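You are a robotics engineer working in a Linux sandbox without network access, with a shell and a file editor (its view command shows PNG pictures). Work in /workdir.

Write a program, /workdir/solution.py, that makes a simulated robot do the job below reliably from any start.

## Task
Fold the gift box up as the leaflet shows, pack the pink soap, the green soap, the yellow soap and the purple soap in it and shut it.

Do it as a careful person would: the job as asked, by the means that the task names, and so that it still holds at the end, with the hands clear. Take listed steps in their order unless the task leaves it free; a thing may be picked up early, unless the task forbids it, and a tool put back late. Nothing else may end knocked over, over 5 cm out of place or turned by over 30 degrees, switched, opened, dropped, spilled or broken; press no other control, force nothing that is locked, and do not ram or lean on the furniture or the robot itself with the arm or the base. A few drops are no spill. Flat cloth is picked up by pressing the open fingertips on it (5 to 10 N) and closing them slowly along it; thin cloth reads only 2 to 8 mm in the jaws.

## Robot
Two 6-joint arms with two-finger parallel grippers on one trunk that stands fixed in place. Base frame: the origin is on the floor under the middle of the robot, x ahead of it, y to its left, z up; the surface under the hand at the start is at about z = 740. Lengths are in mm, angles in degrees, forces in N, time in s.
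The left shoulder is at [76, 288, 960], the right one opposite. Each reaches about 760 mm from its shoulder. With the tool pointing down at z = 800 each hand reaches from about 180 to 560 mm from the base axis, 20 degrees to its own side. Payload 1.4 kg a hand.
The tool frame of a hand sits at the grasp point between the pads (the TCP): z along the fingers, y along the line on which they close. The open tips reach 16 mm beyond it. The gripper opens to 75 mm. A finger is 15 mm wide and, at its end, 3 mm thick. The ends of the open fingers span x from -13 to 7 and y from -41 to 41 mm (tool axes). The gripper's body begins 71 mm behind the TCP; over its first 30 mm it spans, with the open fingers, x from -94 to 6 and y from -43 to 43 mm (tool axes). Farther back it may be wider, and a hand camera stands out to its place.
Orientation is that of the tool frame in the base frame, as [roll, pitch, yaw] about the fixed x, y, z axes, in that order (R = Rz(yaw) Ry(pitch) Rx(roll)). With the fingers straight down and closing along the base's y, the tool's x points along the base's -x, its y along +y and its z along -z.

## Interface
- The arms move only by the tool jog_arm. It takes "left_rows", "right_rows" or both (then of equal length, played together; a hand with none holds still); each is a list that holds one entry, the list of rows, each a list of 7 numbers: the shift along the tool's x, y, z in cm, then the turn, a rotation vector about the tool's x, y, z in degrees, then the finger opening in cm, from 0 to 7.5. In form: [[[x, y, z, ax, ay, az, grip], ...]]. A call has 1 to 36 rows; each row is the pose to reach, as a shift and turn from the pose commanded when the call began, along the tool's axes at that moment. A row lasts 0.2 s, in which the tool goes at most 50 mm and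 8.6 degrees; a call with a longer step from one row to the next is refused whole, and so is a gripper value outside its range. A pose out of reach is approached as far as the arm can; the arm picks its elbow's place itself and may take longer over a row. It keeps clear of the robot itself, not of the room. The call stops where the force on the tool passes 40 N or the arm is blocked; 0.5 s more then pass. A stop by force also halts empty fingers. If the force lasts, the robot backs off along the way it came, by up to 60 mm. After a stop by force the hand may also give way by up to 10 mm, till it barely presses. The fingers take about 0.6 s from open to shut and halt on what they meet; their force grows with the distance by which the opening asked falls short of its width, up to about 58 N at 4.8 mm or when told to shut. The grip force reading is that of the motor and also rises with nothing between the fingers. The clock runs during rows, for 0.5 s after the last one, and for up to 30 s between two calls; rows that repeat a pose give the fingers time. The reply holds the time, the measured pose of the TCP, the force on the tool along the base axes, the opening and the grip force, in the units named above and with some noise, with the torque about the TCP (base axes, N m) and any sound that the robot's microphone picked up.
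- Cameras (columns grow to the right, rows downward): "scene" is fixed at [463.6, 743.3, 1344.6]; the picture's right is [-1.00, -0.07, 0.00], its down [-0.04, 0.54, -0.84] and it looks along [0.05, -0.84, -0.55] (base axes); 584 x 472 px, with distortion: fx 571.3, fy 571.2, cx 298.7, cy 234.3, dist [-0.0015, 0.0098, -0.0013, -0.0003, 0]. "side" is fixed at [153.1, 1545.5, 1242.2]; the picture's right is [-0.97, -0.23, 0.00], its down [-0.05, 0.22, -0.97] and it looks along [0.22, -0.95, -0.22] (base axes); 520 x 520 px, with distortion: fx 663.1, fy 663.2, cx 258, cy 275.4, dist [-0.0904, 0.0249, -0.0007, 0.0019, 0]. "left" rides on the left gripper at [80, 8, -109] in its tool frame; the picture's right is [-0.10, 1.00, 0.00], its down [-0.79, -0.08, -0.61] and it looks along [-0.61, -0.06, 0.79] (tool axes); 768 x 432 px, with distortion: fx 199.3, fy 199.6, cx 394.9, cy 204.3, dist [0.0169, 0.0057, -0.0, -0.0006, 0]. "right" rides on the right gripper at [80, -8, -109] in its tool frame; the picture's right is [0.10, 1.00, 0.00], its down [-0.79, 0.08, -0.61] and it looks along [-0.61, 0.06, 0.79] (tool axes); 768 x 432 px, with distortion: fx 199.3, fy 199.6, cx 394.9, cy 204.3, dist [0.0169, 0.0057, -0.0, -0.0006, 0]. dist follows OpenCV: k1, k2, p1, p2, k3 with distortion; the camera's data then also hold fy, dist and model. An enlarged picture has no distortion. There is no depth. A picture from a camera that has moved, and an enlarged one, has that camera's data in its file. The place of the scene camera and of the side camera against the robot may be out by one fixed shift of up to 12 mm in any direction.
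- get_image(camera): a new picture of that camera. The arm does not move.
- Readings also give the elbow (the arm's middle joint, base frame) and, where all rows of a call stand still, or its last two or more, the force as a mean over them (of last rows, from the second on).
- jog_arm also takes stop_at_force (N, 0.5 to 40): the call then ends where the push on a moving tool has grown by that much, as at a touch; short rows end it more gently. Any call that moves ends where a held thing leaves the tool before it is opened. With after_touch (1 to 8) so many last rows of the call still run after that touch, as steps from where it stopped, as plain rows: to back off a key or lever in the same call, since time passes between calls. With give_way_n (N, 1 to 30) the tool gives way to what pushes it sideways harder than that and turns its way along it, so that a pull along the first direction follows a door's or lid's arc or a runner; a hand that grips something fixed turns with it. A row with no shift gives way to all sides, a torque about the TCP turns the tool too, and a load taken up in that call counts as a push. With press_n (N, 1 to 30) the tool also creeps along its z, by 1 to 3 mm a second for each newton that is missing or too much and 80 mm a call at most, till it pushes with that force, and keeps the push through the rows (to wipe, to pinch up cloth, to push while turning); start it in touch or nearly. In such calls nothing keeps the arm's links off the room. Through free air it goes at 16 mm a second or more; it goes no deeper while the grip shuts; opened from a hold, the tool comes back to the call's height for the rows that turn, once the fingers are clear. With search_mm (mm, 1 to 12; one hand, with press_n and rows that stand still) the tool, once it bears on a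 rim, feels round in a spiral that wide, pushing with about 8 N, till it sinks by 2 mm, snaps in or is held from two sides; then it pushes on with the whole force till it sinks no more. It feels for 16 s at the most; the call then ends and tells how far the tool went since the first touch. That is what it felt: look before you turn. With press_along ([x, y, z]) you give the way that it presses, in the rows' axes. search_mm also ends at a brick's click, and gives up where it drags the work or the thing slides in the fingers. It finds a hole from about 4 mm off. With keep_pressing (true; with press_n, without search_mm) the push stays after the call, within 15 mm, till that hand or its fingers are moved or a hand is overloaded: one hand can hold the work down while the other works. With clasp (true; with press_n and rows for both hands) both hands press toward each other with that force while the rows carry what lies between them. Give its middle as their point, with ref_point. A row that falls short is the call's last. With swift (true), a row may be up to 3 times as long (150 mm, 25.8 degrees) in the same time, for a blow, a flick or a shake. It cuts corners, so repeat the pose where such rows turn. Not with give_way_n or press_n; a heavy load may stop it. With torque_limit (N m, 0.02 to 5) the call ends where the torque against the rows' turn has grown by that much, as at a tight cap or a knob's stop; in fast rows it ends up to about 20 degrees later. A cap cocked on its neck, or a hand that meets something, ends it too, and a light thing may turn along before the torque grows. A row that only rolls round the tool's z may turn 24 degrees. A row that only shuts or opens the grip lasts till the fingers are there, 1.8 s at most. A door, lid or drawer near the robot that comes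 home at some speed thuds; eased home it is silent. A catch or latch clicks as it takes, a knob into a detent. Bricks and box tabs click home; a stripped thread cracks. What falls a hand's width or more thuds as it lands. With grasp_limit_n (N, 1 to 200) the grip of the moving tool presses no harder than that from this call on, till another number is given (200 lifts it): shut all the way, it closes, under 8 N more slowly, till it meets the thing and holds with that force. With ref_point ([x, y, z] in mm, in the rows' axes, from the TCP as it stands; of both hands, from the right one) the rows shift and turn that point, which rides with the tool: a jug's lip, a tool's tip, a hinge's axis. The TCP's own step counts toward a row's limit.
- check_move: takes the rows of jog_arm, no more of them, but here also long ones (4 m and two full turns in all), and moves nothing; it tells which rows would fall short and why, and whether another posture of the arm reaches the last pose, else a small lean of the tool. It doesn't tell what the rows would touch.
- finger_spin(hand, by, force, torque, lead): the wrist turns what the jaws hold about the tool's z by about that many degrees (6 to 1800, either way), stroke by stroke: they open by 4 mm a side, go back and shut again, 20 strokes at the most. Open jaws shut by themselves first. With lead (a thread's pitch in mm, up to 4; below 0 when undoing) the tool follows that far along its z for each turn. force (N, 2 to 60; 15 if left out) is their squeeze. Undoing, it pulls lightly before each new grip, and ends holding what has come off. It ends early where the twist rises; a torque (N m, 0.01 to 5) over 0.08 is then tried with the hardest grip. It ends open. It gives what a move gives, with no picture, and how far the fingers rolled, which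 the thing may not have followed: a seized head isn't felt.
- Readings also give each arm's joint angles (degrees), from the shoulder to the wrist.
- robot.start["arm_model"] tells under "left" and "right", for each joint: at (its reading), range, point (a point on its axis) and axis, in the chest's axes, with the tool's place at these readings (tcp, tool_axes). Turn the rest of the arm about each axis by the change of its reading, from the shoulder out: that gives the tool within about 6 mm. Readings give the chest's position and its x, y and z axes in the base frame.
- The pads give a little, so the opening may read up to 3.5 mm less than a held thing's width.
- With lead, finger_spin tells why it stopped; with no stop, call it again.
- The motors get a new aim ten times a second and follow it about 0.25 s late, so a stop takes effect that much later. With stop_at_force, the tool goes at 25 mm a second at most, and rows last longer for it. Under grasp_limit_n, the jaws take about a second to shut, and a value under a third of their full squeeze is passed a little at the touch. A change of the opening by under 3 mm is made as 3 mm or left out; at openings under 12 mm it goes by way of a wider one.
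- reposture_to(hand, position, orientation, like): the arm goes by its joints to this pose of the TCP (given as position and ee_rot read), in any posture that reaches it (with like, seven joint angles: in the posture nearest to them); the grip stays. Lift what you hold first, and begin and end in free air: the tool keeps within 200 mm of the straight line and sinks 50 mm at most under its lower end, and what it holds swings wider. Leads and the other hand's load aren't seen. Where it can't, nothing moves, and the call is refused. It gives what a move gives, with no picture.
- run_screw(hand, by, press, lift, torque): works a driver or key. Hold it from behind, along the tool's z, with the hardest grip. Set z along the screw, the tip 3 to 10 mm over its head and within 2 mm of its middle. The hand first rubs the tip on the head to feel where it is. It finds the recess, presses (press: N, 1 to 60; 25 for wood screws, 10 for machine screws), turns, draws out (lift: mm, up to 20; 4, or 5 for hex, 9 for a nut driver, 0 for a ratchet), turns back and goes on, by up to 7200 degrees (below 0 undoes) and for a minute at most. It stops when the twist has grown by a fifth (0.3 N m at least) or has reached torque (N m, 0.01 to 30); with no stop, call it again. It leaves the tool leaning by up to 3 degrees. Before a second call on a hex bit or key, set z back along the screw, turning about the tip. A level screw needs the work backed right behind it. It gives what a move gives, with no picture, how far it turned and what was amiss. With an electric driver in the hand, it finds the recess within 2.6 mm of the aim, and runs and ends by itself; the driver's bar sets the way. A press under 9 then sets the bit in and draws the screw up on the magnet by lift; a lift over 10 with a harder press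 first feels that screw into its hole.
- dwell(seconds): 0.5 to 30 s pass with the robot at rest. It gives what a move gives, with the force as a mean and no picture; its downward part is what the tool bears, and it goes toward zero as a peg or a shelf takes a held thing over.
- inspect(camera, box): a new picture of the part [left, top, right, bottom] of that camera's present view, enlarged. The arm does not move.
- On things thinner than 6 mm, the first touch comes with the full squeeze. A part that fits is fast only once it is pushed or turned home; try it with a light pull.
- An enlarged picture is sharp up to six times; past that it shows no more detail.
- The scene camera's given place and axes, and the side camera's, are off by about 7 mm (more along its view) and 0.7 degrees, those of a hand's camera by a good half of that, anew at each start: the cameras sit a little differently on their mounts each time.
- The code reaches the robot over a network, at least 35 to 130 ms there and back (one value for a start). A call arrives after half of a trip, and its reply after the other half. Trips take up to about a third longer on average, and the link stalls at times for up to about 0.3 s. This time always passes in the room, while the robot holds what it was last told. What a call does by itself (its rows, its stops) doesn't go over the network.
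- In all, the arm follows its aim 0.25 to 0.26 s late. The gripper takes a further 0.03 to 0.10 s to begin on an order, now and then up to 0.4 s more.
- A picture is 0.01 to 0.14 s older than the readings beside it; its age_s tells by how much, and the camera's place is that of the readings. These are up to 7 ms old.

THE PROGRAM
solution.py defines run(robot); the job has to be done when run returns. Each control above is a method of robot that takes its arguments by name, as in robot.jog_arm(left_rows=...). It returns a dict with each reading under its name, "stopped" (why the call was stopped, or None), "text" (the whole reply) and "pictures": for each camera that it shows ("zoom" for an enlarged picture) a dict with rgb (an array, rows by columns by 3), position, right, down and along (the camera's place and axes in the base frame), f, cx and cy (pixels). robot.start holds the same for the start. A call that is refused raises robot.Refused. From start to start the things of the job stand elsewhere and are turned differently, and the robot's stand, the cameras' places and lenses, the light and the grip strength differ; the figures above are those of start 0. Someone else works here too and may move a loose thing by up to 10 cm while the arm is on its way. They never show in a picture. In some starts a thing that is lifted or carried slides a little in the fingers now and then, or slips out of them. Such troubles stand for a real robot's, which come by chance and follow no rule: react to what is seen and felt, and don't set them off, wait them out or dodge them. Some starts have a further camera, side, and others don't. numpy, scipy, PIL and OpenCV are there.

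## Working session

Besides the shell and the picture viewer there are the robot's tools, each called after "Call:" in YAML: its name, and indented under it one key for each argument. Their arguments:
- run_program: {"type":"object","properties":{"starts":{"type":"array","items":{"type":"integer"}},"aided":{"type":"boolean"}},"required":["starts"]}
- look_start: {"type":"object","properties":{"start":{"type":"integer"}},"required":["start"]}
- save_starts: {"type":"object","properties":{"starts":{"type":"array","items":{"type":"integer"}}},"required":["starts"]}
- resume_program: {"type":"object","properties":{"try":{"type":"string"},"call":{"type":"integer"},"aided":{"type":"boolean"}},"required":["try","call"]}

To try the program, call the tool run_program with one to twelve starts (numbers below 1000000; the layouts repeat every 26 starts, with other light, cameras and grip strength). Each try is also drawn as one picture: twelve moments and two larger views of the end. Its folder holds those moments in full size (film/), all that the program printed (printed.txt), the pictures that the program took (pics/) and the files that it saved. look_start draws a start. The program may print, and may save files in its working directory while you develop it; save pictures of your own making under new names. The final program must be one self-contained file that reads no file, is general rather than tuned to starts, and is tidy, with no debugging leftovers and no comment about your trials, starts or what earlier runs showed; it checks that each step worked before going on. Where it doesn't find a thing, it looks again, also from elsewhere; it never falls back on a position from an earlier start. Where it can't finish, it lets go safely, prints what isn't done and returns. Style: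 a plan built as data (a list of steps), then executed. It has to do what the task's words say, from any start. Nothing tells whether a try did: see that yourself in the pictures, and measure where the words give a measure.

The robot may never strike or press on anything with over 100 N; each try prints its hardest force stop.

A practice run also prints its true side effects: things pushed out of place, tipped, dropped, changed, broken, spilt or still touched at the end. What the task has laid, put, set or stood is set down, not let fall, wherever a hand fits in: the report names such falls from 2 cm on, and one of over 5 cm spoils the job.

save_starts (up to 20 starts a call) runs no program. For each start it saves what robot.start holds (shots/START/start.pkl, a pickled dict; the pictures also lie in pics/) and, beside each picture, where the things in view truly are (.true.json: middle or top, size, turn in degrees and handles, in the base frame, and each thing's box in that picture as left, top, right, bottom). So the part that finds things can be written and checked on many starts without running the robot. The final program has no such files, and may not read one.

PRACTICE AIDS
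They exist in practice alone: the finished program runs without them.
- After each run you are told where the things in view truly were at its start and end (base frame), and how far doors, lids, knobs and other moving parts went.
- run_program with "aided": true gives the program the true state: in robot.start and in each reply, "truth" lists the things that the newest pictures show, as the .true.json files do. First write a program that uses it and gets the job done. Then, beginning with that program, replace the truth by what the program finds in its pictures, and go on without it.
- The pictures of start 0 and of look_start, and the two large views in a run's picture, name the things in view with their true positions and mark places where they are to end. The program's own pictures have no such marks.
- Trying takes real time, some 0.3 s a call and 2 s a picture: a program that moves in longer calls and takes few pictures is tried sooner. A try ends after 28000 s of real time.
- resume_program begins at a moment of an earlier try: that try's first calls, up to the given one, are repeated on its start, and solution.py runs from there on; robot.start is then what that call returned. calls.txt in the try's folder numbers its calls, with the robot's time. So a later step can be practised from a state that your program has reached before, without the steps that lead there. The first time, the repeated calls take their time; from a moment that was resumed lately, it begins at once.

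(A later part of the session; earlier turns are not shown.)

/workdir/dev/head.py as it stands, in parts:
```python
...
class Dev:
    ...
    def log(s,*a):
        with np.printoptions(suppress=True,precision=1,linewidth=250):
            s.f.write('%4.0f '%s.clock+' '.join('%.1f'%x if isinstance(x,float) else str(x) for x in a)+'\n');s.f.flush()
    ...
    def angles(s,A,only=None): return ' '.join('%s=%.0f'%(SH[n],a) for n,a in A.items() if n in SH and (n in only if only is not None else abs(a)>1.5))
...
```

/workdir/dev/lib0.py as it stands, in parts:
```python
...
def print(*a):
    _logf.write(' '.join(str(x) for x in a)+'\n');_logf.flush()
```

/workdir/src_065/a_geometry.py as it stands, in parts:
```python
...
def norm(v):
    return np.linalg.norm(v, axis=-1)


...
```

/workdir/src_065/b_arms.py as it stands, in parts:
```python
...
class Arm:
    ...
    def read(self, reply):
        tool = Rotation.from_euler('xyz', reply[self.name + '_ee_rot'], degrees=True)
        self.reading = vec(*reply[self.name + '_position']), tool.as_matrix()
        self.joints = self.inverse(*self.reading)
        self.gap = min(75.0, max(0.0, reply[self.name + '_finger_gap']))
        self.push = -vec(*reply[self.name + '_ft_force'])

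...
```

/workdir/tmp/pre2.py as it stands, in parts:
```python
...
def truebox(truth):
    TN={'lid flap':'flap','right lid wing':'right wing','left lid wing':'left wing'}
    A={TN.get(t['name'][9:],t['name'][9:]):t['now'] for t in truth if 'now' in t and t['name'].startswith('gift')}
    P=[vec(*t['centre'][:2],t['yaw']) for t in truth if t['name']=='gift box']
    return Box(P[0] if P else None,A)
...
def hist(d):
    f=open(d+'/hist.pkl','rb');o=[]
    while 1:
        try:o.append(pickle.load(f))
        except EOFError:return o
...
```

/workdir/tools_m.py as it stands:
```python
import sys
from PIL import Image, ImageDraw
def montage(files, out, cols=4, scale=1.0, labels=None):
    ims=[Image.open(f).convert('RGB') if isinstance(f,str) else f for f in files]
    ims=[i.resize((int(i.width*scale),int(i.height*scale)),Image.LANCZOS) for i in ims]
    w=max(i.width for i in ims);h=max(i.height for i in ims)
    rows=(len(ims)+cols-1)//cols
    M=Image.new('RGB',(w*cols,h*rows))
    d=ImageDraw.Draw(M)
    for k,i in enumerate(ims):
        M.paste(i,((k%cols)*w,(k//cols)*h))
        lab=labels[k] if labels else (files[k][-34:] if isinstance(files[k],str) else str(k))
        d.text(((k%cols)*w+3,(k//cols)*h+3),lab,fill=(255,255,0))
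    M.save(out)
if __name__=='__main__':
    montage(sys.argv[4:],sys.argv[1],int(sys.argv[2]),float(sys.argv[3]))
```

```bash
cd /workdir; for s in 39 43 42 27; do echo == $s; W=200 ./lg 065 $s 'MARK 6' 16; done
```

```text
== 39
1021 MARK 6 front=89 top=106 inner=75 flap=63 s+=89 s-=90 fe+=85 fe-=98 be+=71 be-=81 w+=91 w-=89
1021 spotted gr [ 631. -193.]
1021 spotted gr [ 631. -193.] pi [ 694. -170.]
1021 spotted gr [ 631. -193.]
1021 spotted gr [ 631. -193.] pi [ 694. -170.]
1021 spotted gr [ 631. -193.] pu [ 505. -248.] ye [ 568. -218.]
1021 route to [415.6 119.1 162.4] holds 1 suits 3.8 of 2684 refused 0
1021 == slide to [416. 119. 162.] [495.6 39.1 132.4] real 1767
1038 way left ['right side', 0, 0, True] cost 0.0 rating [12.]
1043 look 283 911 0.79 [] [495.9 40.5 132.4] err [-0.1 -4.5 -0.6] top:92 inner:87 fe+:90 fe-:90
1058 look 286 791 0.75 [] [413. 121.2 161.9] err [-0. -4.8 -1.1] top:92 inner:87 fe+:90 fe-:90
1058 == raise the back wall [413. 121.2 161.9] real 1808
1063 way left [270, 0] cost 0.0 rating [12.]
1066 way right [270, 0] cost 0.0 rating [12.]
1071 look 289 839 0.76 [] [412.2 122.2 161.9] err [-0.8 -3.8 -1.1] top:92 inner:87 fe+:90
1096 up r lag [0 -16 6] F [-0 -9 -4] g 0.0 tip [-0 78 72] z [0 -34 -46] w-=89 back=14 lid=92 flap=64 w+=92 
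== 43
1006 MARK 6 front=90 top=109 inner=71 flap=55 s+=91 s-=89 fe+=82 fe-=81 be+=80 be-=78 w+=91 w-=88
1006 == raise the back wall [348.1 156.2 -3. ] real 1699
1009 way right [90, 0] cost 0.0 rating [12.]
1014 way left [90, -10] cost 2.0 rating [12.]
1018 look 218 778 0.85 [] [348.8 154.7 -3. ] err [-0.2 2.7 -0. ] top:92 inner:87 fe+:90 fe-:90
1044 up l lag [-7 -14 3] F [-2 -9 -3] g 0.0 tip [7 76 75] z [12 -34 -45] back=16 lid=91 w+=92 w-=90 flap=56 
1060 look 221 1228 0.70 [244 212] [350.1 141.3 -2.7] back=15 lid=32 err [-0.9 3.3 0.3] lid:48 flap:56
1060 spotted pi [329. -50.] gr [397. -48.] ye [464. -45.]
1060 spotted pi [329. -50.] gr [397. -48.] ye [464. -45.]
1060 spotted pi [329. -50.]
1060 spotted pu [533. -43.] ye [467. -50.]
1060 SETBACK there is no good place for the box
1060 look 263 1238 0.80 [259 243] [350.1 141.8 -2.8] back=2 lid=48 err [-0.9 3.8 0.2] 
1060 == raise the back wall [350.1 141.8 -2.8] real 1845
1060 way right [90, 0] cost 0.0 rating [12.]
1083 way left [90, -10] cost 2.0 rating [12.]
== 42
1005 MARK 6 front=89 top=85 inner=94 flap=54 s+=89 s-=89 fe+=78 fe-=78 be+=79 be-=80 w+=89 w-=92
1005 spotted pi [512. -54.]
1005 spotted pi [512. -54.]
1005 spotted gr [ 466. -105.] pi [512. -54.]
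1005 spotted pi [512. -54.]
1005 spotted gr [ 467. -105.] pi [512. -54.]
1005 spotted pu [ 376. -207.] gr [ 467. -105.] ye [ 421. -156.]
1005 route to [394.8 97.2 -3.5] holds 1 suits 3.8 of 767 refused 0
1005 == slide to [395. 97. -3.] [554.8 137.2 66.5] real 1725
1005 way left ['right side', 0, -15, True] cost 1.5 rating [12.]
1024 look 280 629 0.91 [] [554.4 137.5 66.6] err [-0.6 1.5 0.6] top:90 inner:89 fe+:90 fe-:90
1042 look 283 841 0.78 [] [398. 101.4 -2.7] err [-0. 1.4 0.3] top:90 inner:89 fe+:90 fe-:90
1042 == raise the back wall [398. 101.4 -2.7] real 1770
1048 way right [90, 0] cost 0.0 rating [12.]
1053 way left [90, 0] cost 0.0 rating [10.1]
1056 look 286 699 0.82 [] [396.3 99.7 -2.6] err [-1.7 -0.3 0.4] top:90 inner:89 fe+:90 fe-:90
== 27
1500 MARK 6 front=89 top=118 inner=60 flap=55 s+=90 s-=89 fe+=77 fe-=76 be+=71 be-=83 w+=94 w-=95
1500 == raise the back wall [326.2 145.8 -6. ] real 2541
1504 way right [90, 0] cost 0.0 rating [12.]
1509 way left [90, -10] cost 2.0 rating [12.]
1513 look 278 790 0.79 [] [325.9 144.2 -5.9] err [-10.1 -1.8 0.1] top:90 inner:89 fe+:90 fe-:90
1539 up l lag [-6 -14 2] F [-2 -6 -4] g 0.0 tip [6 77 75] z [12 -33 -45] back=13 w-=92 lid=92 flap=55 w+=91 
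1556 look 281 1080 0.77 [285 260] [327.2 130.4 -5.6] back=19 lid=24 err [-11.8 -1.6 0.4] w-:92 lid:49 flap:55
1556 spotted ye [463. -52.]
1556 spotted ye [463. -52.] pu [529. -34.]
1556 spotted gr [400. -68.] pi [335. -87.] ye [466. -48.]
1556 SETBACK there is no good place for the box
1556 look 314 1050 0.89 [397 249] [327.9 130.5 -5.8] back=-0 lid=49 err [-11.1 -1.5 0.2] 
1556 == raise the back wall [327.9 130.5 -5.8] real 2684
1556 way right [90, 0] cost 0.0 rating [12.]
1581 way left [90, 0] cost 0.0 rating [11.7]
1585 look 317 673 0.81 [] [327.5 130.8 -5.8] err [-11.5 -1.2 0.2] top:88 inner:91 fe+:90 fe-:90
```

```bash
cd /workdir; cat > tmp/ea.py <<'E'
"""ea.py run start names: changes of some angles over time"""
exec(open('/workdir/tmp/pre2.py').read())
SH={'front wall':'front','wall top':'top','inner wall':'inner','back wall':'back','right side':'s+','left side':'s-','right front ear':'fe+','left front ear':'fe-','right back ear':'be+','left back ear':'be-','right wing':'w+','left wing':'w-','lid':'lid','flap':'flap'}
for st in sys.argv[2].split(','):
  d=glob.glob(f'/workdir/runs/{sys.argv[1]}_start{st}')[0];H=list(hist(d))
  steps=[(float(l.split()[0]),l.split('==')[1].split('[')[0].strip()[:22]) for l in open(d+'/log.txt') if ' == ' in l]
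  for n in sys.argv[3:]:
    last=0;o=[]
    for h in H:
        r=h['r']
        if not r.get('truth'): continue
        A={SH[k]:v for k,v in truebox(r['truth']).angles.items()}
        if n in A and abs(A[n]-last)>2.5: last=A[n];o.append((r['clock'],last))
    k=max(range(len(o)),key=lambda i:o[i][1]) if o else 0
    print(st,n,' '.join('%.0f:%.0f'%x for x in o[k:k+9]))
E
python3 tmp/ea.py 065 39,43,42,27,26,35 be+ be-; grep -h "swept\|nudged" runs/065_start4[23]/log.txt | cut -c1-150
```

```text
39 be+ 562:142 569:82 692:92 694:78 710:75 714:72 1107:82
39 be- 478:143 484:82
43 be+ 470:143 477:82 1108:94 1124:82
43 be- 416:142 423:81 622:94 624:78 1056:81
42 be+ 379:138 385:97 389:79
42 be- 518:144 525:82 739:100 756:82
27 be+ 2292:171 2314:104
27 be- 2237:171 2258:104 2289:171 2314:104
26 be+ 435:144 442:82
26 be- 571:144 578:83 704:92 706:69 760:92 763:72 764:66 849:82 852:66
35 be+ 574:141 581:81 883:92 886:85 887:79 941:90 943:78 958:74
35 be- 521:143 528:82 720:94 723:70 786:91 789:70
 382     swept r lag [0 -12 -3] F [1 -2 -0] g 0.0 tip [62 40 39] z [-17 19 -52] s+=80 be+=138 tilt 1
 391     nudged r lag [-0 0 -3] F [-6 1 -0] g 0.0 tip [92 25 43] z [-16 16 -52] s+=92 be+=79 
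 469     swept r lag [3 3 1] F [1 3 -1] g 0.0 tip [65 -28 33] z [-0 23 -53] fe+=140 s+=67 
 478     nudged r lag [-2 2 1] F [-4 -2 -0] g 0.0 tip [103 -27 39] z [-0 23 -52] fe+=80 s+=92 
 522     swept l lag [-2 -5 -1] F [-2 -2 1] g 0.0 tip [-66 30 35] z [0 -11 -56] s-=69 be-=144 
 530     nudged l lag [-2 -2 -2] F [5 -0 -1] g 0.0 tip [-96 27 42] z [1 -12 -56] s-=92 be-=82 
 601     swept r lag [-3 -3 -2] F [2 2 -2] g 0.0 tip [-64 -22 36] z [1 23 -52] fe-=146 s-=71 
 610     nudged r lag [-5 -4 -6] F [5 2 -1] g 0.0 tip [-95 -21 46] z [1 24 -52] fe-=83 s-=92 
 372     swept r lag [3 -0 -2] F [1 1 -1] g 0.0 tip [64 -24 36] z [-0 23 -52] s+=68 fe+=142 
 381     nudged r lag [-3 -1 0] F [-5 -2 -0] g 0.0 tip [104 -24 40] z [0 24 -52] s+=92 fe+=81 
 420     swept l lag [-2 -4 1] F [-0 -0 -0] g 0.0 tip [-65 28 33] z [1 -11 -56] be-=143 s-=68 
 428     nudged l lag [2 -2 -0] F [4 -1 -3] g 0.0 tip [-99 27 40] z [-1 -12 -56] be-=81 s-=92 
 474     swept l lag [2 -3 0] F [2 1 -1] g 0.0 tip [66 27 34] z [0 -11 -56] be+=143 s+=68 
 482     nudged l lag [-4 1 1] F [-5 0 0] g 0.0 tip [101 24 38] z [0 -12 -56] be+=82 s+=92 
 554     swept r lag [-4 -1 -3] F [-1 0 -1] g 0.0 tip [-63 -24 38] z [1 24 -52] s-=69 fe-=141 
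 562     nudged r lag [-3 0 -4] F [7 6 -3] g 0.0 tip [-97 -25 44] z [1 24 -52] s-=92 fe-=81 
```

```bash
cd /workdir; for s in 42 39 43 35 48 27; do echo == $s; grep -E "^ *[0-9]+ +(shut|rocked|opened|pressed)|click" runs/065_start$s/log.txt | sed 's/  */ /g; s/lag \[[^]]*\] //' | cut -c1-125 | head -9; done
```

```text
== 42
 756 shut 90.3 64.0 115.8 tab -55.3 2.4 r F [-1 -4 2] g 8.2 tip [27 -59 26] z [-19 -0 -54] tilt 1
 759 rocked 6 90.5 72.2 107.9 tab -55.2 1.5 r F [-1 1 -22] g 10.2 tip [26 -58 26] z [-19 -6 -54] 
 760 rocked 9 90.6 76.9 103.5 tab -55.3 1.0 r F [0 2 -23] g 11.6 tip [25 -59 26] z [-19 -9 -53] 
 762 TEXT heard: click, click
 762 rocked 12 90.6 81.6 99.0 tab -55.4 0.4 r F [-0 2 -26] g 13.3 tip [26 -61 25] z [-19 -12 -53] 
 765 opened 89.5 79.8 99.2 tab -54.0 0.8 r F [0 0 -1] g 25.5 tip [23 -62 25] z [-19 -12 -53] tilt 1
 783 == click the tabs into their slots [399. 57.7 -34. ] real 1339
 799 pressed 90.3 90.3 88.8 tab -54.0 -0.6 l F [2 -1 -28] g 0.0 tip [-2 -56 52] z [-10 0 -56] 
== 39
 709 shut 90.0 68.5 111.5 tab -55.3 2.0 l F [1 -2 1] g 8.6 tip [-28 -58 29] z [19 0 -54] tilt 1
 712 rocked 6 90.5 77.3 103.1 tab -55.3 0.9 l F [-2 1 -26] g 10.0 tip [-24 -58 29] z [20 -6 -54] 
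 713 TEXT heard: click, click
 713 rocked 9 90.6 81.9 98.6 tab -55.3 0.4 l F [-3 2 -26] g 11.2 tip [-23 -59 29] z [20 -9 -53] 
 717 opened 89.5 80.9 98.1 tab -54.0 0.6 l F [-0 -0 1] g 26.4 tip [-26 -57 30] z [19 -9 -53] tilt 1
 735 == click the tabs into their slots [412.9 107.5 219.8] real 1291
 747 pressed 90.5 92.1 87.0 tab -54.0 -0.8 l F [0 -1 -28] g 0.0 tip [1 -59 52] z [0 -5 -57] 
== 43
 721 shut 90.1 67.2 112.7 tab -55.2 2.1 l F [3 -0 -3] g 8.6 tip [-26 -57 38] z [29 1 -49] 
 724 rocked 6 90.5 74.9 105.4 tab -55.3 1.2 l F [2 -0 -26] g 9.7 tip [-21 -60 32] z [29 -5 -49] 
 725 rocked 9 90.5 78.9 101.5 tab -55.3 0.8 l F [-2 2 -26] g 10.3 tip [-21 -61 32] z [30 -8 -49] 
 726 TEXT heard: click, click
 726 rocked 12 90.5 80.2 100.3 tab -55.3 0.6 l F [-7 5 -27] g 10.6 tip [-21 -61 32] z [29 -9 -48] 
 729 opened 89.5 78.4 100.6 tab -54.1 0.9 l F [-4 3 -2] g 25.6 tip [-23 -63 30] z [29 -11 -48] 
 747 == click the tabs into their slots [ 368. 243. -134.2] real 1315
 761 pressed 90.5 91.8 87.3 tab -54.0 -0.8 l F [-0 -1 -27] g 0.0 tip [2 -59 52] z [0 -5 -57] 
== 35
 738 shut 90.5 59.0 120.4 tab -55.2 2.9 r F [-2 -3 1] g 8.1 tip [27 -61 28] z [-9 -0 -57] tilt 2
 741 rocked 6 90.5 65.5 114.3 tab -55.2 2.3 r F [1 -0 -23] g 9.6 tip [25 -58 25] z [-10 -5 -56] 
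 742 rocked 9 90.6 69.5 110.5 tab -55.2 1.8 r F [2 0 -24] g 11.2 tip [26 -58 24] z [-10 -8 -56] 
 743 rocked 12 90.6 72.6 107.6 tab -55.3 1.5 r F [1 1 -24] g 12.4 tip [25 -59 24] z [-10 -11 -55] 
 745 rocked 15 90.6 75.5 104.8 tab -55.3 1.1 r F [3 4 -24] g 13.9 tip [24 -59 24] z [-10 -14 -55] 
 746 rocked 18 90.6 77.4 103.1 tab -55.4 0.9 r F [-1 -1 -24] g 15.5 tip [24 -60 24] z [-10 -17 -54] 
 749 opened 89.7 72.7 106.1 tab -54.1 1.6 r F [4 7 -1] g 26.4 tip [23 -62 28] z [-10 -18 -54] tilt 2
 802 shut 82.0 1.2 120.0 tab -23.1 36.1 r F [2 1 1] g 41.9 tip [26 -51 29] z [0 2 -57] tilt 1
 805 shut 81.0 1.5 120.7 tab -24.1 36.0 r F [-1 -4 2] g 41.9 tip [26 -52 29] z [1 2 -57] tilt 1
== 48
 690 shut 90.5 60.7 118.8 tab -55.2 2.8 l F [3 -2 -3] g 8.2 tip [-25 -56 37] z [30 1 -49] 
 693 rocked 6 90.5 68.6 111.3 tab -55.2 1.9 l F [0 2 -26] g 9.6 tip [-23 -59 29] z [30 -5 -49] 
 694 rocked 9 90.5 72.1 108.1 tab -55.3 1.5 l F [-3 6 -26] g 10.2 tip [-23 -59 29] z [30 -7 -49] 
 696 rocked 12 90.5 72.8 107.4 tab -55.3 1.5 l F [-3 7 -28] g 10.9 tip [-24 -59 29] z [29 -10 -49] 
 697 rocked 15 90.5 72.8 107.4 tab -55.3 1.5 l F [-5 8 -28] g 11.6 tip [-26 -58 30] z [28 -12 -48] 
 698 rocked 18 90.5 72.5 107.7 tab -55.3 1.5 l F [-5 9 -29] g 11.9 tip [-28 -57 30] z [27 -14 -48] 
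 701 opened 87.1 59.0 87.5 tab -28.7 13.0 l F [-1 2 -2] g 26.1 tip [-24 -54 33] z [29 -14 -47] 
 748 shut 62.3 21.4 80.7 tab -36.5 64.2 l F [1 -1 2] g 45.2 tip [-30 -57 21] z [18 -0 -54] 
 751 shut 62.4 21.6 80.6 tab -36.4 64.1 l F [0 -1 3] g 45.2 tip [-29 -57 21] z [18 -0 -54] 
== 27
 847 shut 89.9 3.9 -0.8 tab -58.6 106.2 r F [-2 -1 -1] g 2.0 tip [-25 -61 28] z [10 -0 -56] 
1085 shut 89.9 -0.6 -2.2 tab -64.3 106.2 r F [-0 0 1] g 4.9 tip [-28 -60 28] z [9 -0 -57] 
1234 shut 90.1 67.7 112.2 tab -55.2 2.1 l F [3 -1 -2] g 8.4 tip [-28 -57 38] z [28 1 -50] 
1237 rocked 6 90.5 75.9 104.4 tab -55.3 1.1 l F [-4 2 -24] g 9.6 tip [-21 -60 31] z [30 -5 -49] 
1238 TEXT heard: click, click
1238 rocked 9 90.5 79.8 100.7 tab -55.4 0.7 l F [-3 3 -26] g 10.1 tip [-21 -60 31] z [30 -8 -48] 
1242 opened 89.6 77.7 101.3 tab -54.1 1.0 l F [1 -1 -0] g 25.5 tip [-22 -62 31] z [29 -9 -49] 
1259 == click the tabs into their slots [ 361. 244.1 -135.6] real 2148
1270 pressed 90.5 90.0 89.1 tab -54.0 -0.6 l F [-1 1 -25] g 0.0 tip [-1 -58 51] z [-0 -5 -57] 
```

```bash
cd /workdir; python3 tmp/rl.py 065 35 690 725 rl | cut -c1-190
```

```text
690.0 47.5 1.4 1.4 tab y -130.5 z 80.5  r tip[-88 -0 28] z[2 0 -57] F[5 6 0] g2.2 f53 l tip[-79 438 235] z[9 6 -56] F[-0 1 1] g75.0 f0 
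693.6 46.2 1.2 1.3 tab y -132.5 z 78.7  r tip[-89 2 28] z[2 0 -57] F[-0 3 -1] g2.2 f53 l tip[-290 471 235] z[5 9 -56] F[-0 0 1] g75.0 f0 
694.4 46.2 1.2 1.3 tab y -132.5 z 78.7  r tip[-88 0 29] z[2 0 -57] F[1 2 1] g2.2 f53 l tip[-298 466 235] z[5 9 -56] F[-0 1 0] g75.0 f0 
695.9 46.2 1.2 1.3 tab y -132.5 z 78.7  r tip[-89 1 30] z[2 0 -57] F[-0 1 0] g30.1 f0 l tip[-300 467 235] z[5 9 -56] F[1 -0 0] g75.0 f0 
696.9 46.2 1.2 1.3 tab y -132.5 z 78.7  r tip[-89 1 78] z[2 0 -57] F[-1 -2 2] g30.1 f0 l tip[-300 467 235] z[5 9 -56] F[-1 1 1] g75.0 f0 
707.7 46.2 1.2 1.3 tab y -132.5 z 78.7  r tip[24 -163 47] z[-10 31 -47] F[1 -0 -0] g0.0 f40 l tip[-300 467 235] z[5 9 -56] F[0 0 0] g75.0 f0 
713.2 46.2 1.2 1.3 tab y -132.5 z 78.7  r tip[24 -163 46] z[-10 31 -47] F[1 -0 -0] g0.0 f41 l tip[-104 44 62] z[10 -28 -49] F[0 -1 -0] g35.3 f0 
715.7 46.2 1.2 1.3 tab y -132.5 z 78.7  r tip[27 -162 47] z[-10 31 -47] F[-5 -1 1] g0.0 f40 l tip[-104 44 62] z[10 -28 -49] F[-1 -1 -0] g35.3 f0 
716.7 46.2 1.2 1.3 tab y -132.5 z 78.7  r tip[24 -164 48] z[-10 31 -47] F[-3 -2 2] g0.0 f41 l tip[-104 44 62] z[10 -28 -49] F[-0 -1 -0] g35.3 f0 
717.5 46.2 1.2 1.3 tab y -132.5 z 78.7  r tip[24 -164 47] z[-10 31 -47] F[-1 1 0] g0.0 f41 l tip[-103 43 63] z[10 -28 -49] F[1 1 -1] g35.3 f0 
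718.7 46.2 1.2 1.3 tab y -132.5 z 78.7  r tip[24 -164 47] z[-10 31 -47] F[-1 0 1] g0.0 f40 l tip[-100 43 65] z[10 -28 -48] F[2 -0 -0] g35.3 f0 
720.1 46.1 1.2 1.3 tab y -132.6 z 78.6  r tip[24 -164 47] z[-10 31 -47] F[-1 -1 0] g0.0 f40 l tip[-81 19 36] z[12 -29 -48] F[1 -1 -3] g35.3 f0 
722.6 45.3 1.1 1.2 tab y -133.8 z 77.4  r tip[7 -160 47] z[-10 31 -47] F[-0 -0 0] g0.0 f41 l tip[-98 19 39] z[12 -30 -47] F[-0 -0 -4] g2.2 f53 
723.6 45.3 1.1 1.2 tab y -133.8 z 77.4  r tip[7 -160 47] z[-10 31 -47] F[-1 -0 -0] g0.0 f41 l tip[-91 21 40] z[5 -30 -48] F[3 1 -3] g2.2 f53 
724.9 45.3 1.1 1.2 tab y -133.8 z 77.4  r tip[7 -160 47] z[-10 31 -47] F[-1 -1 1] g0.0 f41 l tip[-93 18 41] z[4 -30 -49] F[1 -0 -26] g2.2 f52 
```

```bash
cd /workdir; python3 tmp/rl.py 065 35 726 760 rl | cut -c1-190; python3 tmp/h.py 065 35 746 760 r front | cut -c1-150; grep -n "SETBACK\|TEXT" runs/065_start35/log.txt | head
```

```text
732.0 88.6 68.4 24.9 tab y -6.5 z 50.5  r tip[11 -46 40] z[-8 25 -51] F[-0 -2 -5] g60.5 f2 l tip[-91 20 41] z[4 -30 -49] F[0 2 -26] g2.2 f53 
734.6 88.4 60.8 95.5 tab y -35.7 z 7.8  r tip[7 -53 24] z[-9 5 -56] F[3 7 -1] g22.0 f5 l tip[-91 20 41] z[4 -30 -49] F[2 2 -25] g2.2 f53 
736.4 90.6 60.6 99.0 tab y -38.2 z 5.7  r tip[7 -54 26] z[-9 -7 -56] F[1 3 -1] g22.6 f3 l tip[-91 20 41] z[4 -30 -49] F[1 1 -25] g2.2 f53 
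737.8 90.5 59.0 120.4 tab y -55.2 z 2.9  r tip[8 -59 28] z[-9 -0 -56] F[-2 -3 1] g8.1 f51 l tip[-91 20 41] z[4 -30 -49] F[2 1 -26] g2.2 f52 
739.2 90.5 58.9 120.5 tab y -55.2 z 3.0  r tip[9 -60 26] z[-9 0 -56] F[-1 -3 -24] g8.1 f52 l tip[-90 20 41] z[4 -30 -49] F[0 1 -24] g2.5 f53 
740.9 90.5 65.5 114.3 tab y -55.2 z 2.3  r tip[8 -59 25] z[-10 -5 -56] F[1 -0 -23] g9.6 f53 l tip[-90 20 41] z[4 -30 -49] F[0 2 -24] g2.5 f53 
742.1 90.6 69.5 110.5 tab y -55.2 z 1.8  r tip[8 -59 25] z[-10 -8 -56] F[2 -0 -24] g11.2 f53 l tip[-90 20 41] z[4 -30 -49] F[0 2 -25] g2.5 f53 
743.4 90.6 72.6 107.6 tab y -55.3 z 1.5  r tip[8 -60 25] z[-10 -11 -55] F[1 1 -24] g12.4 f53 l tip[-90 20 41] z[4 -30 -49] F[0 1 -25] g2.5 f53 
744.6 90.6 75.5 104.8 tab y -55.3 z 1.1  r tip[7 -60 24] z[-10 -14 -54] F[3 4 -24] g13.9 f53 l tip[-90 20 41] z[4 -30 -49] F[-1 -0 -24] g2.5 f53 
746.0 90.6 77.4 103.1 tab y -55.4 z 0.9  r tip[6 -61 24] z[-10 -17 -54] F[-1 -1 -24] g15.5 f53 l tip[-90 20 41] z[4 -30 -49] F[1 1 -25] g2.5 f53 
747.5 90.6 75.8 104.5 tab y -55.3 z 1.1  r tip[11 -58 24] z[-9 -16 -54] F[-6 -6 -1] g15.2 f53 l tip[-90 20 42] z[4 -30 -48] F[-1 -0 -24] g2.5 f53 
749.1 89.7 72.7 106.1 tab y -54.1 z 1.6  r tip[8 -61 28] z[-10 -18 -53] F[4 7 -1] g26.4 f0 l tip[-91 20 42] z[4 -30 -48] F[1 1 -23] g2.2 f53 
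750.1 89.7 72.7 106.1 tab y -54.1 z 1.6  r tip[5 -63 25] z[-9 -18 -53] F[-6 -8 1] g26.4 f0 l tip[-92 20 42] z[4 -30 -48] F[0 -0 -26] g2.2 f54 
751.0 89.7 72.7 106.1 tab y -54.1 z 1.6  r tip[3 -65 22] z[-10 -18 -53] F[-2 -3 1] g30.4 f0 l tip[-92 20 42] z[4 -30 -48] F[2 -1 -26] g2.2 f52 
752.5 90.1 69.3 109.3 tab y -54.0 z 1.9  r tip[32 -52 27] z[-4 -12 -56] F[6 9 -4] g30.7 f2 l tip[-91 18 42] z[2 -30 -49] F[-1 -3 -23] g2.5 f54 
754.0 90.5 68.8 109.8 tab y -54.0 z 1.9  r tip[31 -51 27] z[-4 -11 -56] F[1 4 -2] g30.7 f1 l tip[-88 19 41] z[2 -29 -49] F[-2 -1 1] g2.2 f53 
755.2 88.3 56.8 95.8 tab y -33.1 z 9.7  r tip[30 -54 27] z[-5 -10 -56] F[1 3 -2] g29.8 f1 l tip[-83 4 43] z[3 -29 -49] F[0 -0 0] g29.8 f0 
756.5 88.3 56.8 95.6 tab y -33.0 z 9.8  r tip[31 -54 27] z[-4 -10 -56] F[2 3 -1] g29.8 f1 l tip[-86 30 86] z[3 -29 -49] F[-1 1 3] g29.8 f0 
746.0 r tip[6 -61 24] z[-10 -17 -54] lag[1 -1 4] F[-1 -1 -24] g16 | front=91 [411. -13. -20.]  
747.5 r tip[11 -58 24] z[-9 -16 -54] lag[-3 -4 4] F[-6 -6 -1] g15 | front=91 [411. -13. -20.] 1 
749.1 r tip[8 -61 28] z[-10 -18 -53] lag[2 1 0] F[4 7 -1] g26 | front=90 [410. -14. -21.] 2 
750.1 r tip[5 -63 25] z[-9 -18 -53] lag[3 2 3] F[-6 -8 1] g26 | front=90 [410. -14. -21.] 2 
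751.0 r tip[3 -65 22] z[-10 -18 -53] lag[2 2 3] F[-2 -3 1] g30 | front=90 [410. -14. -21.] 2 
752.5 r tip[32 -52 27] z[-4 -12 -56] lag[-37 -18 45] F[6 9 -4] g31 | front=90 [428.   3. -14.]  
754.0 r tip[31 -51 27] z[-4 -11 -56] lag[-38 -19 45] F[1 4 -2] g31 | front=90 [429.   3. -14.]  
755.2 r tip[30 -54 27] z[-5 -10 -56] lag[-33 -27 45] F[1 3 -2] g30 | front=88 [429.  15. -15.]  
756.5 r tip[31 -54 27] z[-4 -10 -56] lag[-32 -28 45] F[2 3 -1] g30 | front=88 [429.  15. -16.]  
165: 808 SETBACK the roll is not between the fingers
183: 905 SETBACK the roll is not between the fingers
210:1026 SETBACK the roll is not between the fingers
222:1082 SETBACK the roll is not between the fingers
234:1139 SETBACK the roll is not between the fingers
244:1192 SETBACK the roll is not between the fingers
```

```bash
cd /workdir; for s in 42 39 43 35 48 27 26 37 31; do echo == $s; t=$(grep -m1 -E "^ *[0-9]+ +90 " runs/065_start$s/log.txt | awk '{print $1}'); c=$(grep -m1 -E "^ *[0-9]+ +90 " runs/065_start$s/log.txt | awk '{print $3}'); python3 tmp/rl.py 065 $s $((t-1)) $((t+7)) $c | cut -c1-130;  grep -m1 -E "^ *[0-9]+ +90 " runs/065_start$s/log.txt | sed 's/.*\] //'; done
```

```text
== 42
750.3 90.2 76.6 14.0 tab y -4.8 z 50.4  r tip[14 -44 41] z[-18 25 -48] F[-0 -1 -5] g59.8 f2 
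753.0 88.7 93.0 66.7 tab y -37.5 z 2.8  r tip[12 -52 21] z[-19 5 -53] F[-2 -3 0] g21.1 f4 
754.7 90.5 91.1 67.9 tab y -36.9 z 2.5  r tip[14 -54 23] z[-20 -7 -53] F[1 5 -1] g23.8 f11 
756.1 90.3 64.0 115.8 tab y -55.3 z 2.4  r tip[15 -58 26] z[-19 0 -54] F[-1 -4 2] g8.2 f54 
inner=14 top=77 front=90 fe-=90 fe+=108 s-=88 s+=87 
== 39
703.7 84.0 91.1 13.0 tab y -10.4 z 42.8  l tip[-19 -52 35] z[16 24 -49] F[-3 2 -5] g60.0 f2 
706.3 88.5 91.9 63.8 tab y -34.3 z 4.4  l tip[-17 -53 26] z[19 7 -53] F[2 1 0] g21.5 f4 
707.5 88.6 96.6 59.0 tab y -34.2 z 3.9  l tip[-17 -53 26] z[19 -5 -53] F[-4 3 -2] g24.5 f3 
708.9 90.0 68.5 111.5 tab y -55.3 z 2.0  l tip[-19 -59 29] z[19 1 -54] F[1 -2 1] g8.6 f57 
710.2 90.0 68.3 111.7 tab y -55.3 z 2.0  l tip[-16 -60 31] z[20 1 -53] F[1 -3 -25] g8.5 f57 
s-=91 fe-=100 inner=13 top=91 front=84 s+=90 fe+=89 
== 43
716.0 89.2 79.3 21.3 tab y -6.3 z 42.3  l tip[-26 -50 37] z[27 22 -45] F[-2 -1 -6] g60.2 f2 
718.5 89.8 88.1 54.7 tab y -24.6 z 10.0  l tip[-27 -49 33] z[28 5 -49] F[4 1 -4] g24.1 f9 
719.7 87.8 81.9 65.4 tab y -28.1 z 9.7  l tip[-25 -53 37] z[29 -6 -49] F[-1 3 -7] g23.9 f1 
721.1 90.1 67.2 112.7 tab y -55.2 z 2.1  l tip[-25 -56 38] z[29 1 -49] F[3 -0 -3] g8.6 f55 
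722.4 90.1 66.9 113.0 tab y -55.3 z 2.2  l tip[-22 -59 43] z[30 0 -49] F[3 -3 -24] g8.4 f54 
s+=88 s-=88 front=89 fe+=90 fe-=99 top=79 inner=21 
== 35
732.0 88.6 68.4 24.9 tab y -6.5 z 50.5  r tip[11 -46 40] z[-8 25 -51] F[-0 -2 -5] g60.5 f2 
734.6 88.4 60.8 95.5 tab y -35.7 z 7.8  r tip[7 -53 24] z[-9 5 -56] F[3 7 -1] g22.0 f5 
736.4 90.6 60.6 99.0 tab y -38.2 z 5.7  r tip[7 -54 26] z[-9 -7 -56] F[1 3 -1] g22.6 f3 
737.8 90.5 59.0 120.4 tab y -55.2 z 2.9  r tip[8 -59 28] z[-9 -0 -56] F[-2 -3 1] g8.1 f51 
s-=85 fe-=95 front=89 inner=25 top=68 s+=86 fe+=102 
== 48
684.5 89.7 73.4 28.2 tab y -6.3 z 41.7  l tip[-24 -50 36] z[27 23 -45] F[1 -0 -7] g60.1 f1 
687.2 90.6 78.9 69.5 tab y -28.7 z 7.9  l tip[-22 -52 30] z[28 6 -50] F[-1 4 -6] g23.1 f14 
688.9 90.0 75.9 72.2 tab y -28.6 z 8.7  l tip[-21 -53 36] z[29 -4 -49] F[-0 1 -6] g23.4 f4 
690.3 90.5 60.7 118.8 tab y -55.2 z 2.8  l tip[-21 -58 37] z[29 1 -49] F[3 -2 -3] g8.2 f57 
inner=28 top=73 front=90 s+=88 fe+=91 fe-=101 s-=88 
== 27
842.1 47.2 8.7 1.7 tab y -124.9 z 84.5  r tip[-33 -83 15] z[8 17 -54] F[2 2 -3] g60.0 f1 
844.7 75.3 9.9 2.1 tab y -76.7 z 104.6  r tip[-32 -62 26] z[7 2 -56] F[-1 -2 -2] g22.6 f1 
845.9 82.2 10.3 2.5 tab y -63.5 z 105.7  r tip[-21 -62 26] z[10 -9 -56] F[4 8 -1] g22.6 f0 
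847.2 89.9 3.9 -0.8 tab y -58.6 z 106.2  r tip[-21 -61 28] z[10 -0 -56] F[-2 -1 -1] g2.0 f59 
848.4 90.0 3.8 -0.8 tab y -58.5 z 106.2  r tip[-21 -61 28] z[10 -0 -56] F[-1 -1 -1] g2.0 f60 
fe-=78 s-=74 top=9 front=47 inner=2 s+=88 fe+=85 
== 26
715.5 88.0 72.0 29.1 tab y -7.5 z 43.9  r tip[13 -43 36] z[-9 24 -51] F[-4 -3 -5] g60.4 f2 
718.8 88.5 66.7 94.0 tab y -38.9 z 5.6  r tip[11 -53 24] z[-10 4 -56] F[-1 -1 1] g20.5 f3 
720.4 89.0 65.3 102.3 tab y -44.7 z 3.8  r tip[9 -52 28] z[-10 5 -56] F[-1 1 -4] g20.9 f4 
721.4 88.9 64.9 101.2 tab y -43.5 z 4.2  r tip[9 -52 27] z[-10 4 -56] F[-1 1 -1] g20.5 f2 
722.6 88.9 64.9 101.2 tab y -43.5 z 4.2  r tip[9 -52 27] z[-10 4 -56] F[-0 1 -1] g20.5 f2 
s-=86 s+=88 front=88 fe-=93 fe+=100 top=72 inner=29 tilt 1
== 37
791.1 89.0 74.2 18.4 tab y -5.9 z 50.1  l tip[-30 -47 40] z[17 24 -49] F[0 -0 -5] g60.0 f2 
794.4 88.3 81.2 77.5 tab y -36.8 z 4.7  l tip[-30 -52 24] z[18 5 -54] F[-1 1 -0] g20.9 f3 
795.1 88.3 81.2 77.5 tab y -36.8 z 4.7  l tip[-29 -52 24] z[18 5 -54] F[-1 2 -0] g20.9 f3 
796.1 86.7 72.5 62.5 tab y -20.7 z 18.6  l tip[-30 -49 26] z[19 6 -54] F[0 0 -2] g45.5 f0 
797.3 51.0 43.9 40.2 tab y -55.9 z 80.8  l tip[-44 -57 72] z[19 5 -54] F[1 -2 1] g45.4 f0 
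s-=86 fe-=102 s+=88 front=89 top=74 inner=18 fe+=90 
== 31
691.1 89.1 67.4 27.2 tab y -6.2 z 49.0  r tip[13 -43 38] z[-9 24 -51] F[4 2 -5] g60.5 f2 
694.2 88.7 58.2 100.2 tab y -37.5 z 7.1  r tip[12 -52 24] z[-10 3 -56] F[-0 -0 -0] g21.4 f2 
695.7 89.2 57.2 107.5 tab y -42.7 z 5.2  r tip[8 -51 27] z[-10 4 -56] F[-1 1 -4] g21.6 f3 
696.8 89.1 57.1 107.1 tab y -42.3 z 5.4  r tip[8 -52 26] z[-10 4 -56] F[-1 0 -1] g21.6 f3 
697.8 89.1 57.1 107.1 tab y -42.3 z 5.4  r tip[8 -52 26] z[-10 4 -56] F[0 2 -0] g21.6 f2 
fe-=95 s-=85 top=67 front=89 inner=27 fe+=103 s+=86 
```

```bash
cd /workdir; python3 tmp/h.py 065 37 790 803 l front | cut -c1-150; python3 tmp/h.py 065 26 715 731 r front | cut -c1-150; python3 tmp/h.py 065 31 691 706 r front | cut -c1-150; grep -h "TEXT" runs/065_start*/log.txt | grep -v click | cut -c10-120 | sed 's/[0-9.]\+/N/g' | sort | uniq -c | sort -rn | head
```

```text
791.1 l tip[-30 -47 40] z[17 24 -49] lag[8 -8 -2] F[0 -0 -5] g60 | front=89 [ 454.  155. -117.]  
794.4 l tip[-30 -52 24] z[18 5 -54] lag[6 -1 -0] F[-1 1 -0] g21 | front=88 [ 453.  154. -116.] 1 
795.1 l tip[-29 -52 24] z[18 5 -54] lag[-0 0 -0] F[-1 2 -0] g21 | front=88 [ 453.  155. -116.] 1 
796.1 l tip[-30 -49 26] z[19 6 -54] lag[-0 -3 -2] F[0 0 -2] g46 | front=87 [ 453.  154. -116.]  
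797.3 l tip[-44 -57 72] z[19 5 -54] lag[-1 0 -1] F[1 -2 1] g45 | front=51 [ 453.  155. -116.]  
798.5 l tip[-21 -79 71] z[18 5 -54] lag[-0 2 0] F[2 1 0] g46 | front=40 [ 479.  165. -119.] 27 
799.8 l tip[-18 -80 71] z[18 5 -54] lag[0 2 0] F[0 -0 -1] g45 | front=40 [ 482.  168. -118.]  
801.0 l tip[-18 -80 71] z[18 5 -54] lag[0 2 0] F[-0 -1 0] g45 | front=40 [ 482.  168. -118.]  
715.5 r tip[13 -43 36] z[-9 24 -51] lag[-3 -5 3] F[-4 -3 -5] g60 | front=88 [381.  19. -11.] 1 
718.8 r tip[11 -53 24] z[-10 4 -56] lag[-1 8 -0] F[-1 -1 1] g20 | front=88 [380.  17. -11.] 1 
720.4 r tip[9 -52 28] z[-10 5 -56] lag[-2 3 -4] F[-1 1 -4] g21 | front=89 [380.  13.  -7.] 9 
721.4 r tip[9 -52 27] z[-10 4 -56] lag[-3 0 -3] F[-1 1 -1] g20 | front=89 [386.  15. -12.] 7 
722.6 r tip[9 -52 27] z[-10 4 -56] lag[-3 0 -3] F[-0 1 -1] g20 | front=89 [386.  15. -12.] 7 
723.4 r tip[9 -52 26] z[-10 4 -56] lag[0 0 2] F[2 1 0] g20 | front=89 [386.  15. -12.] 7 
724.5 r tip[8 -43 25] z[-10 4 -56] lag[-1 -1 1] F[0 2 -0] g46 | front=82 [386.   7. -12.] 2 
726.0 r tip[9 -44 71] z[-10 4 -56] lag[-0 3 4] F[0 0 0] g45 | front=80 [391.  -1. -12.] 5 
691.1 r tip[13 -43 38] z[-9 24 -51] lag[-2 -5 1] F[4 2 -5] g60 | front=89 [386.  24. -18.]  
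694.2 r tip[12 -52 24] z[-10 3 -56] lag[0 7 -0] F[-0 -0 -0] g21 | front=89 [384.  22. -18.] 1 
695.7 r tip[8 -51 27] z[-10 4 -56] lag[-1 3 -3] F[-1 1 -4] g22 | front=89 [385.  17. -15.] 10 
696.8 r tip[8 -52 26] z[-10 4 -56] lag[-2 -0 -2] F[-1 0 -1] g22 | front=89 [390.  20. -18.] 6 
697.8 r tip[8 -52 26] z[-10 4 -56] lag[-2 -1 -2] F[0 2 -0] g22 | front=89 [390.  20. -18.] 6 
698.6 r tip[7 -52 25] z[-10 4 -56] lag[0 0 1] F[2 3 0] g22 | front=89 [390.  20. -18.] 6 
699.7 r tip[8 -44 24] z[-10 4 -56] lag[-1 -1 1] F[0 -0 -0] g46 | front=81 [389.  13. -18.] 1 
700.8 r tip[9 -42 70] z[-10 3 -56] lag[0 -0 4] F[4 4 1] g47 | front=78 [393.   5. -19.] 8 
      9 TEXT stopped in row N (left hand): the force on the tool passed its limit at N N (the readings are from after 
      4 TEXT stopped in row N (right hand): the held thing left the tool; the commanded pose is now the measured one
      2 TEXT stopped in row N (left hand): the force on the tool passed its limit at N N (the readings are from after
      2 TEXT left hand out of reach, approached as far as the arm can: row N (row N: the arm would meet the other arm; 
      2 TEXT left hand out of reach, approached as far as the arm can: row N (row N: joint N at its end (N is at the sh
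      1 TEXT stopped in row N (left hand): the held thing left the tool; the commanded pose is now the measured one
      1 TEXT right hand out of reach, approached as far as the arm can: row N (row N: the arm would meet the other arm;
```

```bash
cd /workdir; W=190 ./lg 065 27 'MARK 2' 34; python3 tmp/rl.py 065 27 825 843 rl | cut -c1-190
```

```text
 613 MARK 2 s+=78 s-=77 fe+=81 fe-=78 be+=84 be-=83
 613 == raise the front wall [438.9 239.4 10.8] real 1066
 613 way right [-45, 90, -10] cost 3.2 rating [3.7]
 618 way left ['left side', 22, -30, False] cost 0.0 rating [12.]
 622 look 122 862 0.95 [] [439.5 239.5 10.8] err [-10.5 -2.5 -0.2] 
 635 under r lag [-2 4 -1] F [-1 2 1] g 0.0 tip [-43 -153 15] z [10 36 -43] fe-=78 s-=88 top=6 front=11 inner=5 fe+=82 
 642 up r lag [1 -4 -1] F [1 6 -1] g 0.0 tip [-46 -47 86] z [10 29 -48] fe-=90 s-=88 top=14 front=91 inner=11 fe+=92 
 659 look 125 1207 0.80 [63] [436.5 239.7 10.6] front=47 top=5 inner=6 err [-10.5 -2.3 -0.4] 
 661 MARK 3 front=47 top=5 inner=6 s+=76 s-=77 fe+=84 fe-=80 be+=84 be-=83
 661 SETBACK there is no good place for the box
 661 look 128 1208 0.80 [64] [436.5 239.7 10.6] front=47 top=5 inner=6 err [-10.5 -2.3 -0.4] 
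 661 SETBACK there is no good place for the box
 661 look 131 1208 0.80 [62] [436.4 239.8 10.6] front=47 top=4 inner=6 err [-10.6 -2.2 -0.4] 
 661 route to [ 376.4 239.8 -129.4] holds 1 suits 1.0 of 66 refused 6
 661 == slide to [ 376. 240. -129.] [436.4 239.8 10.6] real 1216
 661 way left ['left side', 0, 0, True] cost 0.0 rating [7.9]
 706 look 134 922 0.75 [] [436.2 239. 10.5] err [-10.8 -3. -0.5] inner:1
 726 look 137 806 0.90 [] [ 378.2 241.4 -129.3] err [-9.8 -0.6 -0.3] 
 726 route to [ 358.2 241.4 -139.3] holds 1 suits 1.7 of 70 refused 4
 726 == slide to [ 358. 241. -139.] [ 378.2 241.4 -129.3] real 1278
 726 way left ['left side', 0, 0, True] cost 0.0 rating [12.]
 742 look 140 832 0.91 [] [ 378.4 240.9 -129.3] err [-9.6 -1.1 -0.3] 
 756 look 143 855 0.91 [] [ 358.3 244.2 -138.8] err [-10.7 -0.8 -0.8] 
 756 route to [338.3 104.2 1.2] holds 1 suits 1.0 of 69 refused 0
 756 == slide to [338. 104. 1.] [ 358.3 244.2 -138.8] real 1325
 756 way left ['right side', 0, -15, False] cost 1.5 rating [12.]
 771 look 146 785 0.92 [] [ 358.6 243.5 -138.8] err [-10.4 -1.5 -0.8] 
 790 look 149 1030 0.83 [] [335.6 107.9 0.7] err [-11.4 -1.1 -0.3] inner:1
 790 == roll the front wall over the ears [335.6 107.9 0.7] real 1392
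 814 way right [-25, 90, -10] cost 2.2 rating [2.5]
 818 way left ['right side', 22, -15, False] cost 1.5 rating [12.]
 825 look 152 898 0.87 [] [335.5 107.3 0.8] err [-11.5 -1.7 -0.2] 
 842 90 r lag [12 29 28] F [2 2 -3] g 60.0 tip [-37 -83 15] z [8 17 -54] fe-=78 s-=74 top=9 front=47 inner=2 s+=88 fe+=85 
 847 shut 89.9 3.9 -0.8 tab -58.6 106.2 r lag [-0 3 -4] F [-2 -1 -1] g 2.0 tip [-25 -61 28] z [10 -0 -56] 
825.0 46.0 2.7 1.3 tab y -131.6 z 79.4  r tip[-27 -162 49] z[9 31 -47] F[1 1 0] g0.0 f46 l tip[103 34 71] z[-11 -15 -54] F[2 0 -1] g35.1 f0 
827.2 46.0 2.7 1.3 tab y -131.6 z 79.4  r tip[-28 -164 49] z[9 31 -47] F[-0 -1 2] g0.0 f45 l tip[103 34 71] z[-11 -15 -54] F[2 0 0] g35.1 f0 
828.2 46.0 2.7 1.3 tab y -131.6 z 79.4  r tip[-24 -161 48] z[10 31 -47] F[0 1 -1] g0.0 f45 l tip[103 34 71] z[-11 -15 -54] F[1 -1 0] g35.1 f0 
829.1 46.0 2.7 1.3 tab y -131.6 z 79.4  r tip[-24 -161 48] z[10 31 -47] F[1 2 -0] g0.0 f45 l tip[101 34 68] z[-12 -15 -54] F[5 -1 -1] g35.1 f0 
830.5 46.0 2.7 1.3 tab y -131.6 z 79.4  r tip[-24 -161 48] z[10 31 -47] F[1 0 -1] g0.0 f46 l tip[93 25 31] z[-11 -15 -54] F[-6 -0 0] g35.1 f0 
832.9 45.9 2.7 1.3 tab y -131.8 z 79.3  r tip[-20 -161 48] z[10 31 -47] F[1 0 -1] g0.0 f45 l tip[94 22 31] z[-12 -15 -54] F[0 -0 -3] g2.0 f59 
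833.9 45.9 2.7 1.3 tab y -131.8 z 79.3  r tip[-20 -160 48] z[10 31 -47] F[1 0 -0] g0.0 f45 l tip[89 23 32] z[-2 -15 -55] F[-4 1 -3] g2.0 f58 
835.1 45.9 2.7 1.3 tab y -131.8 z 79.3  r tip[-20 -160 48] z[10 31 -47] F[1 0 -1] g0.0 f45 l tip[90 22 32] z[-2 -16 -55] F[-2 1 -21] g2.0 f59 
842.1 47.2 8.7 1.7 tab y -124.9 z 84.5  r tip[-33 -83 15] z[8 17 -54] F[2 2 -3] g60.0 f1 l tip[90 21 32] z[-2 -16 -55] F[-1 -0 -21] g2.0 f59 
```

```bash
cd /workdir; cat > tmp/tr.py <<'E'
"""tr.py run starts: when did other things move"""
exec(open('/workdir/tmp/pre2.py').read())
for st in sys.argv[2].split(','):
  d=glob.glob(f'/workdir/runs/{sys.argv[1]}_start{st}')[0];H=list(hist(d))
  steps=[(float(l.split()[0]),l.split('==')[1].split('[')[0].strip()[:30]) for l in open(d+'/log.txt') if ' == ' in l]
  last={};t0={}
  for h in H:
    r=h['r']
    for t in r.get('truth') or []:
        n=t['name']
        if n.startswith('gift') or n=='soap' or 'centre' not in t: continue
        p=np.array([*t['centre'][:2],t.get('yaw',0)])
        if n in last and norm(p-last[n])>4:
            print(st,n,'%.0f-%.0f'%(t0[n],r['clock']),last[n],'->',p,[s for c,s in steps if c<=r['clock']][-1:]);last[n]=p
        last.setdefault(n,p);t0[n]=r['clock']
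E
python3 tmp/tr.py 065 42,27,37,39,43,26,35,48,31 | cut -c1-150 | head -40; W=170 ./lg 065 24 '' 30
```

```text
42 wing nut 6-11 [ 611. -300.  180.] -> [ 611. -450.  180.] []
42 wing nut 11-11 [ 611. -450.  180.] -> [ 611. -400.  180.] []
42 wing nut 11-11 [ 611. -400.  180.] -> [ 611. -350.  180.] []
42 wing nut 11-58 [ 611. -350.  180.] -> [ 611. -450.  180.] []
42 wing nut 58-58 [ 611. -450.  180.] -> [ 611. -400.  180.] []
42 wing nut 58-58 [ 611. -400.  180.] -> [ 611. -350.  180.] []
42 wing nut 58-63 [ 611. -350.  180.] -> [ 611. -300.  180.] []
42 wing nut 63-63 [ 611. -300.  180.] -> [ 611. -350.  180.] []
42 wing nut 63-63 [ 611. -350.  180.] -> [ 611. -400.  180.] []
42 wing nut 63-63 [ 611. -400.  180.] -> [ 611. -450.  180.] []
42 wing nut 63-66 [ 611. -450.  180.] -> [ 611. -300.  180.] []
42 wing nut 66-66 [ 611. -300.  180.] -> [ 611. -350.  180.] []
42 wing nut 66-89 [ 611. -350.  180.] -> [ 611. -300.  180.] []
42 wing nut 92-92 [ 611. -300.  180.] -> [ 611. -350.  180.] []
42 wing nut 92-95 [ 611. -350.  180.] -> [ 611. -300.  180.] []
42 wing nut 95-95 [ 611. -300.  180.] -> [ 611. -350.  180.] []
42 wing nut 95-108 [ 611. -350.  180.] -> [ 611. -450.  180.] []
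42 wing nut 108-108 [ 611. -450.  180.] -> [ 611. -400.  180.] []
42 wing nut 108-108 [ 611. -400.  180.] -> [ 611. -350.  180.] []
42 wing nut 108-117 [ 611. -350.  180.] -> [ 611. -450.  180.] ['slide to']
42 wing nut 117-117 [ 611. -450.  180.] -> [ 611. -400.  180.] ['slide to']
42 wing nut 117-117 [ 611. -400.  180.] -> [ 611. -350.  180.] ['slide to']
42 wing nut 117-406 [ 611. -350.  180.] -> [ 611. -450.  180.] ['fold the right back ear in']
42 wing nut 406-406 [ 611. -450.  180.] -> [ 611. -400.  180.] ['fold the right back ear in']
42 wing nut 406-440 [ 611. -400.  180.] -> [ 611. -450.  180.] ['fold the right front ear in']
42 wing nut 440-440 [ 611. -450.  180.] -> [ 611. -400.  180.] ['fold the right front ear in']
42 wing nut 440-440 [ 611. -400.  180.] -> [ 611. -350.  180.] ['fold the right front ear in']
42 wing nut 440-440 [ 611. -350.  180.] -> [ 611. -300.  180.] ['fold the right front ear in']
42 wing nut 440-493 [ 611. -300.  180.] -> [ 611. -450.  180.] ['fold the right front ear in']
42 wing nut 493-493 [ 611. -450.  180.] -> [ 611. -400.  180.] ['fold the right front ear in']
42 wing nut 493-493 [ 611. -400.  180.] -> [ 611. -350.  180.] ['fold the right front ear in']
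42 wing nut 493-493 [ 611. -350.  180.] -> [ 611. -300.  180.] ['fold the right front ear in']
42 wing nut 493-544 [ 611. -300.  180.] -> [ 611. -450.  180.] ['slide to']
42 wing nut 544-544 [ 611. -450.  180.] -> [ 611. -400.  180.] ['slide to']
42 wing nut 544-544 [ 611. -400.  180.] -> [ 611. -350.  180.] ['slide to']
42 wing nut 544-544 [ 611. -350.  180.] -> [ 611. -300.  180.] ['slide to']
42 wing nut 544-570 [ 611. -300.  180.] -> [ 611. -450.  180.] ['fold the left front ear in']
42 wing nut 570-570 [ 611. -450.  180.] -> [ 611. -400.  180.] ['fold the left front ear in']
42 wing nut 570-570 [ 611. -400.  180.] -> [ 611. -350.  180.] ['fold the left front ear in']
42 wing nut 570-570 [ 611. -350.  180.] -> [ 611. -300.  180.] ['fold the left front ear in']Traceback (most recent call last):
  File "/workdir/tmp/tr.py", line 14, in <module>
    print(st,n,'%.0f-%.0f'%(t0[n],r['clock']),last[n],'->',p,[s for c,s in steps if c<=r['clock']][-1:]);last[n]=p
    ~~~~~^^^^^^^^^^^^^^^^^^^^^^^^^^^^^^^^^^^^^^^^^^^^^^^^^^^^^^^^^^^^^^^^^^^^^^^^^^^^^^^^^^^^^^^^^^^^^^^
BrokenPipeError: [Errno 32] Broken pipe
sed: -e expression #1, char 0: no previous regular expression
```

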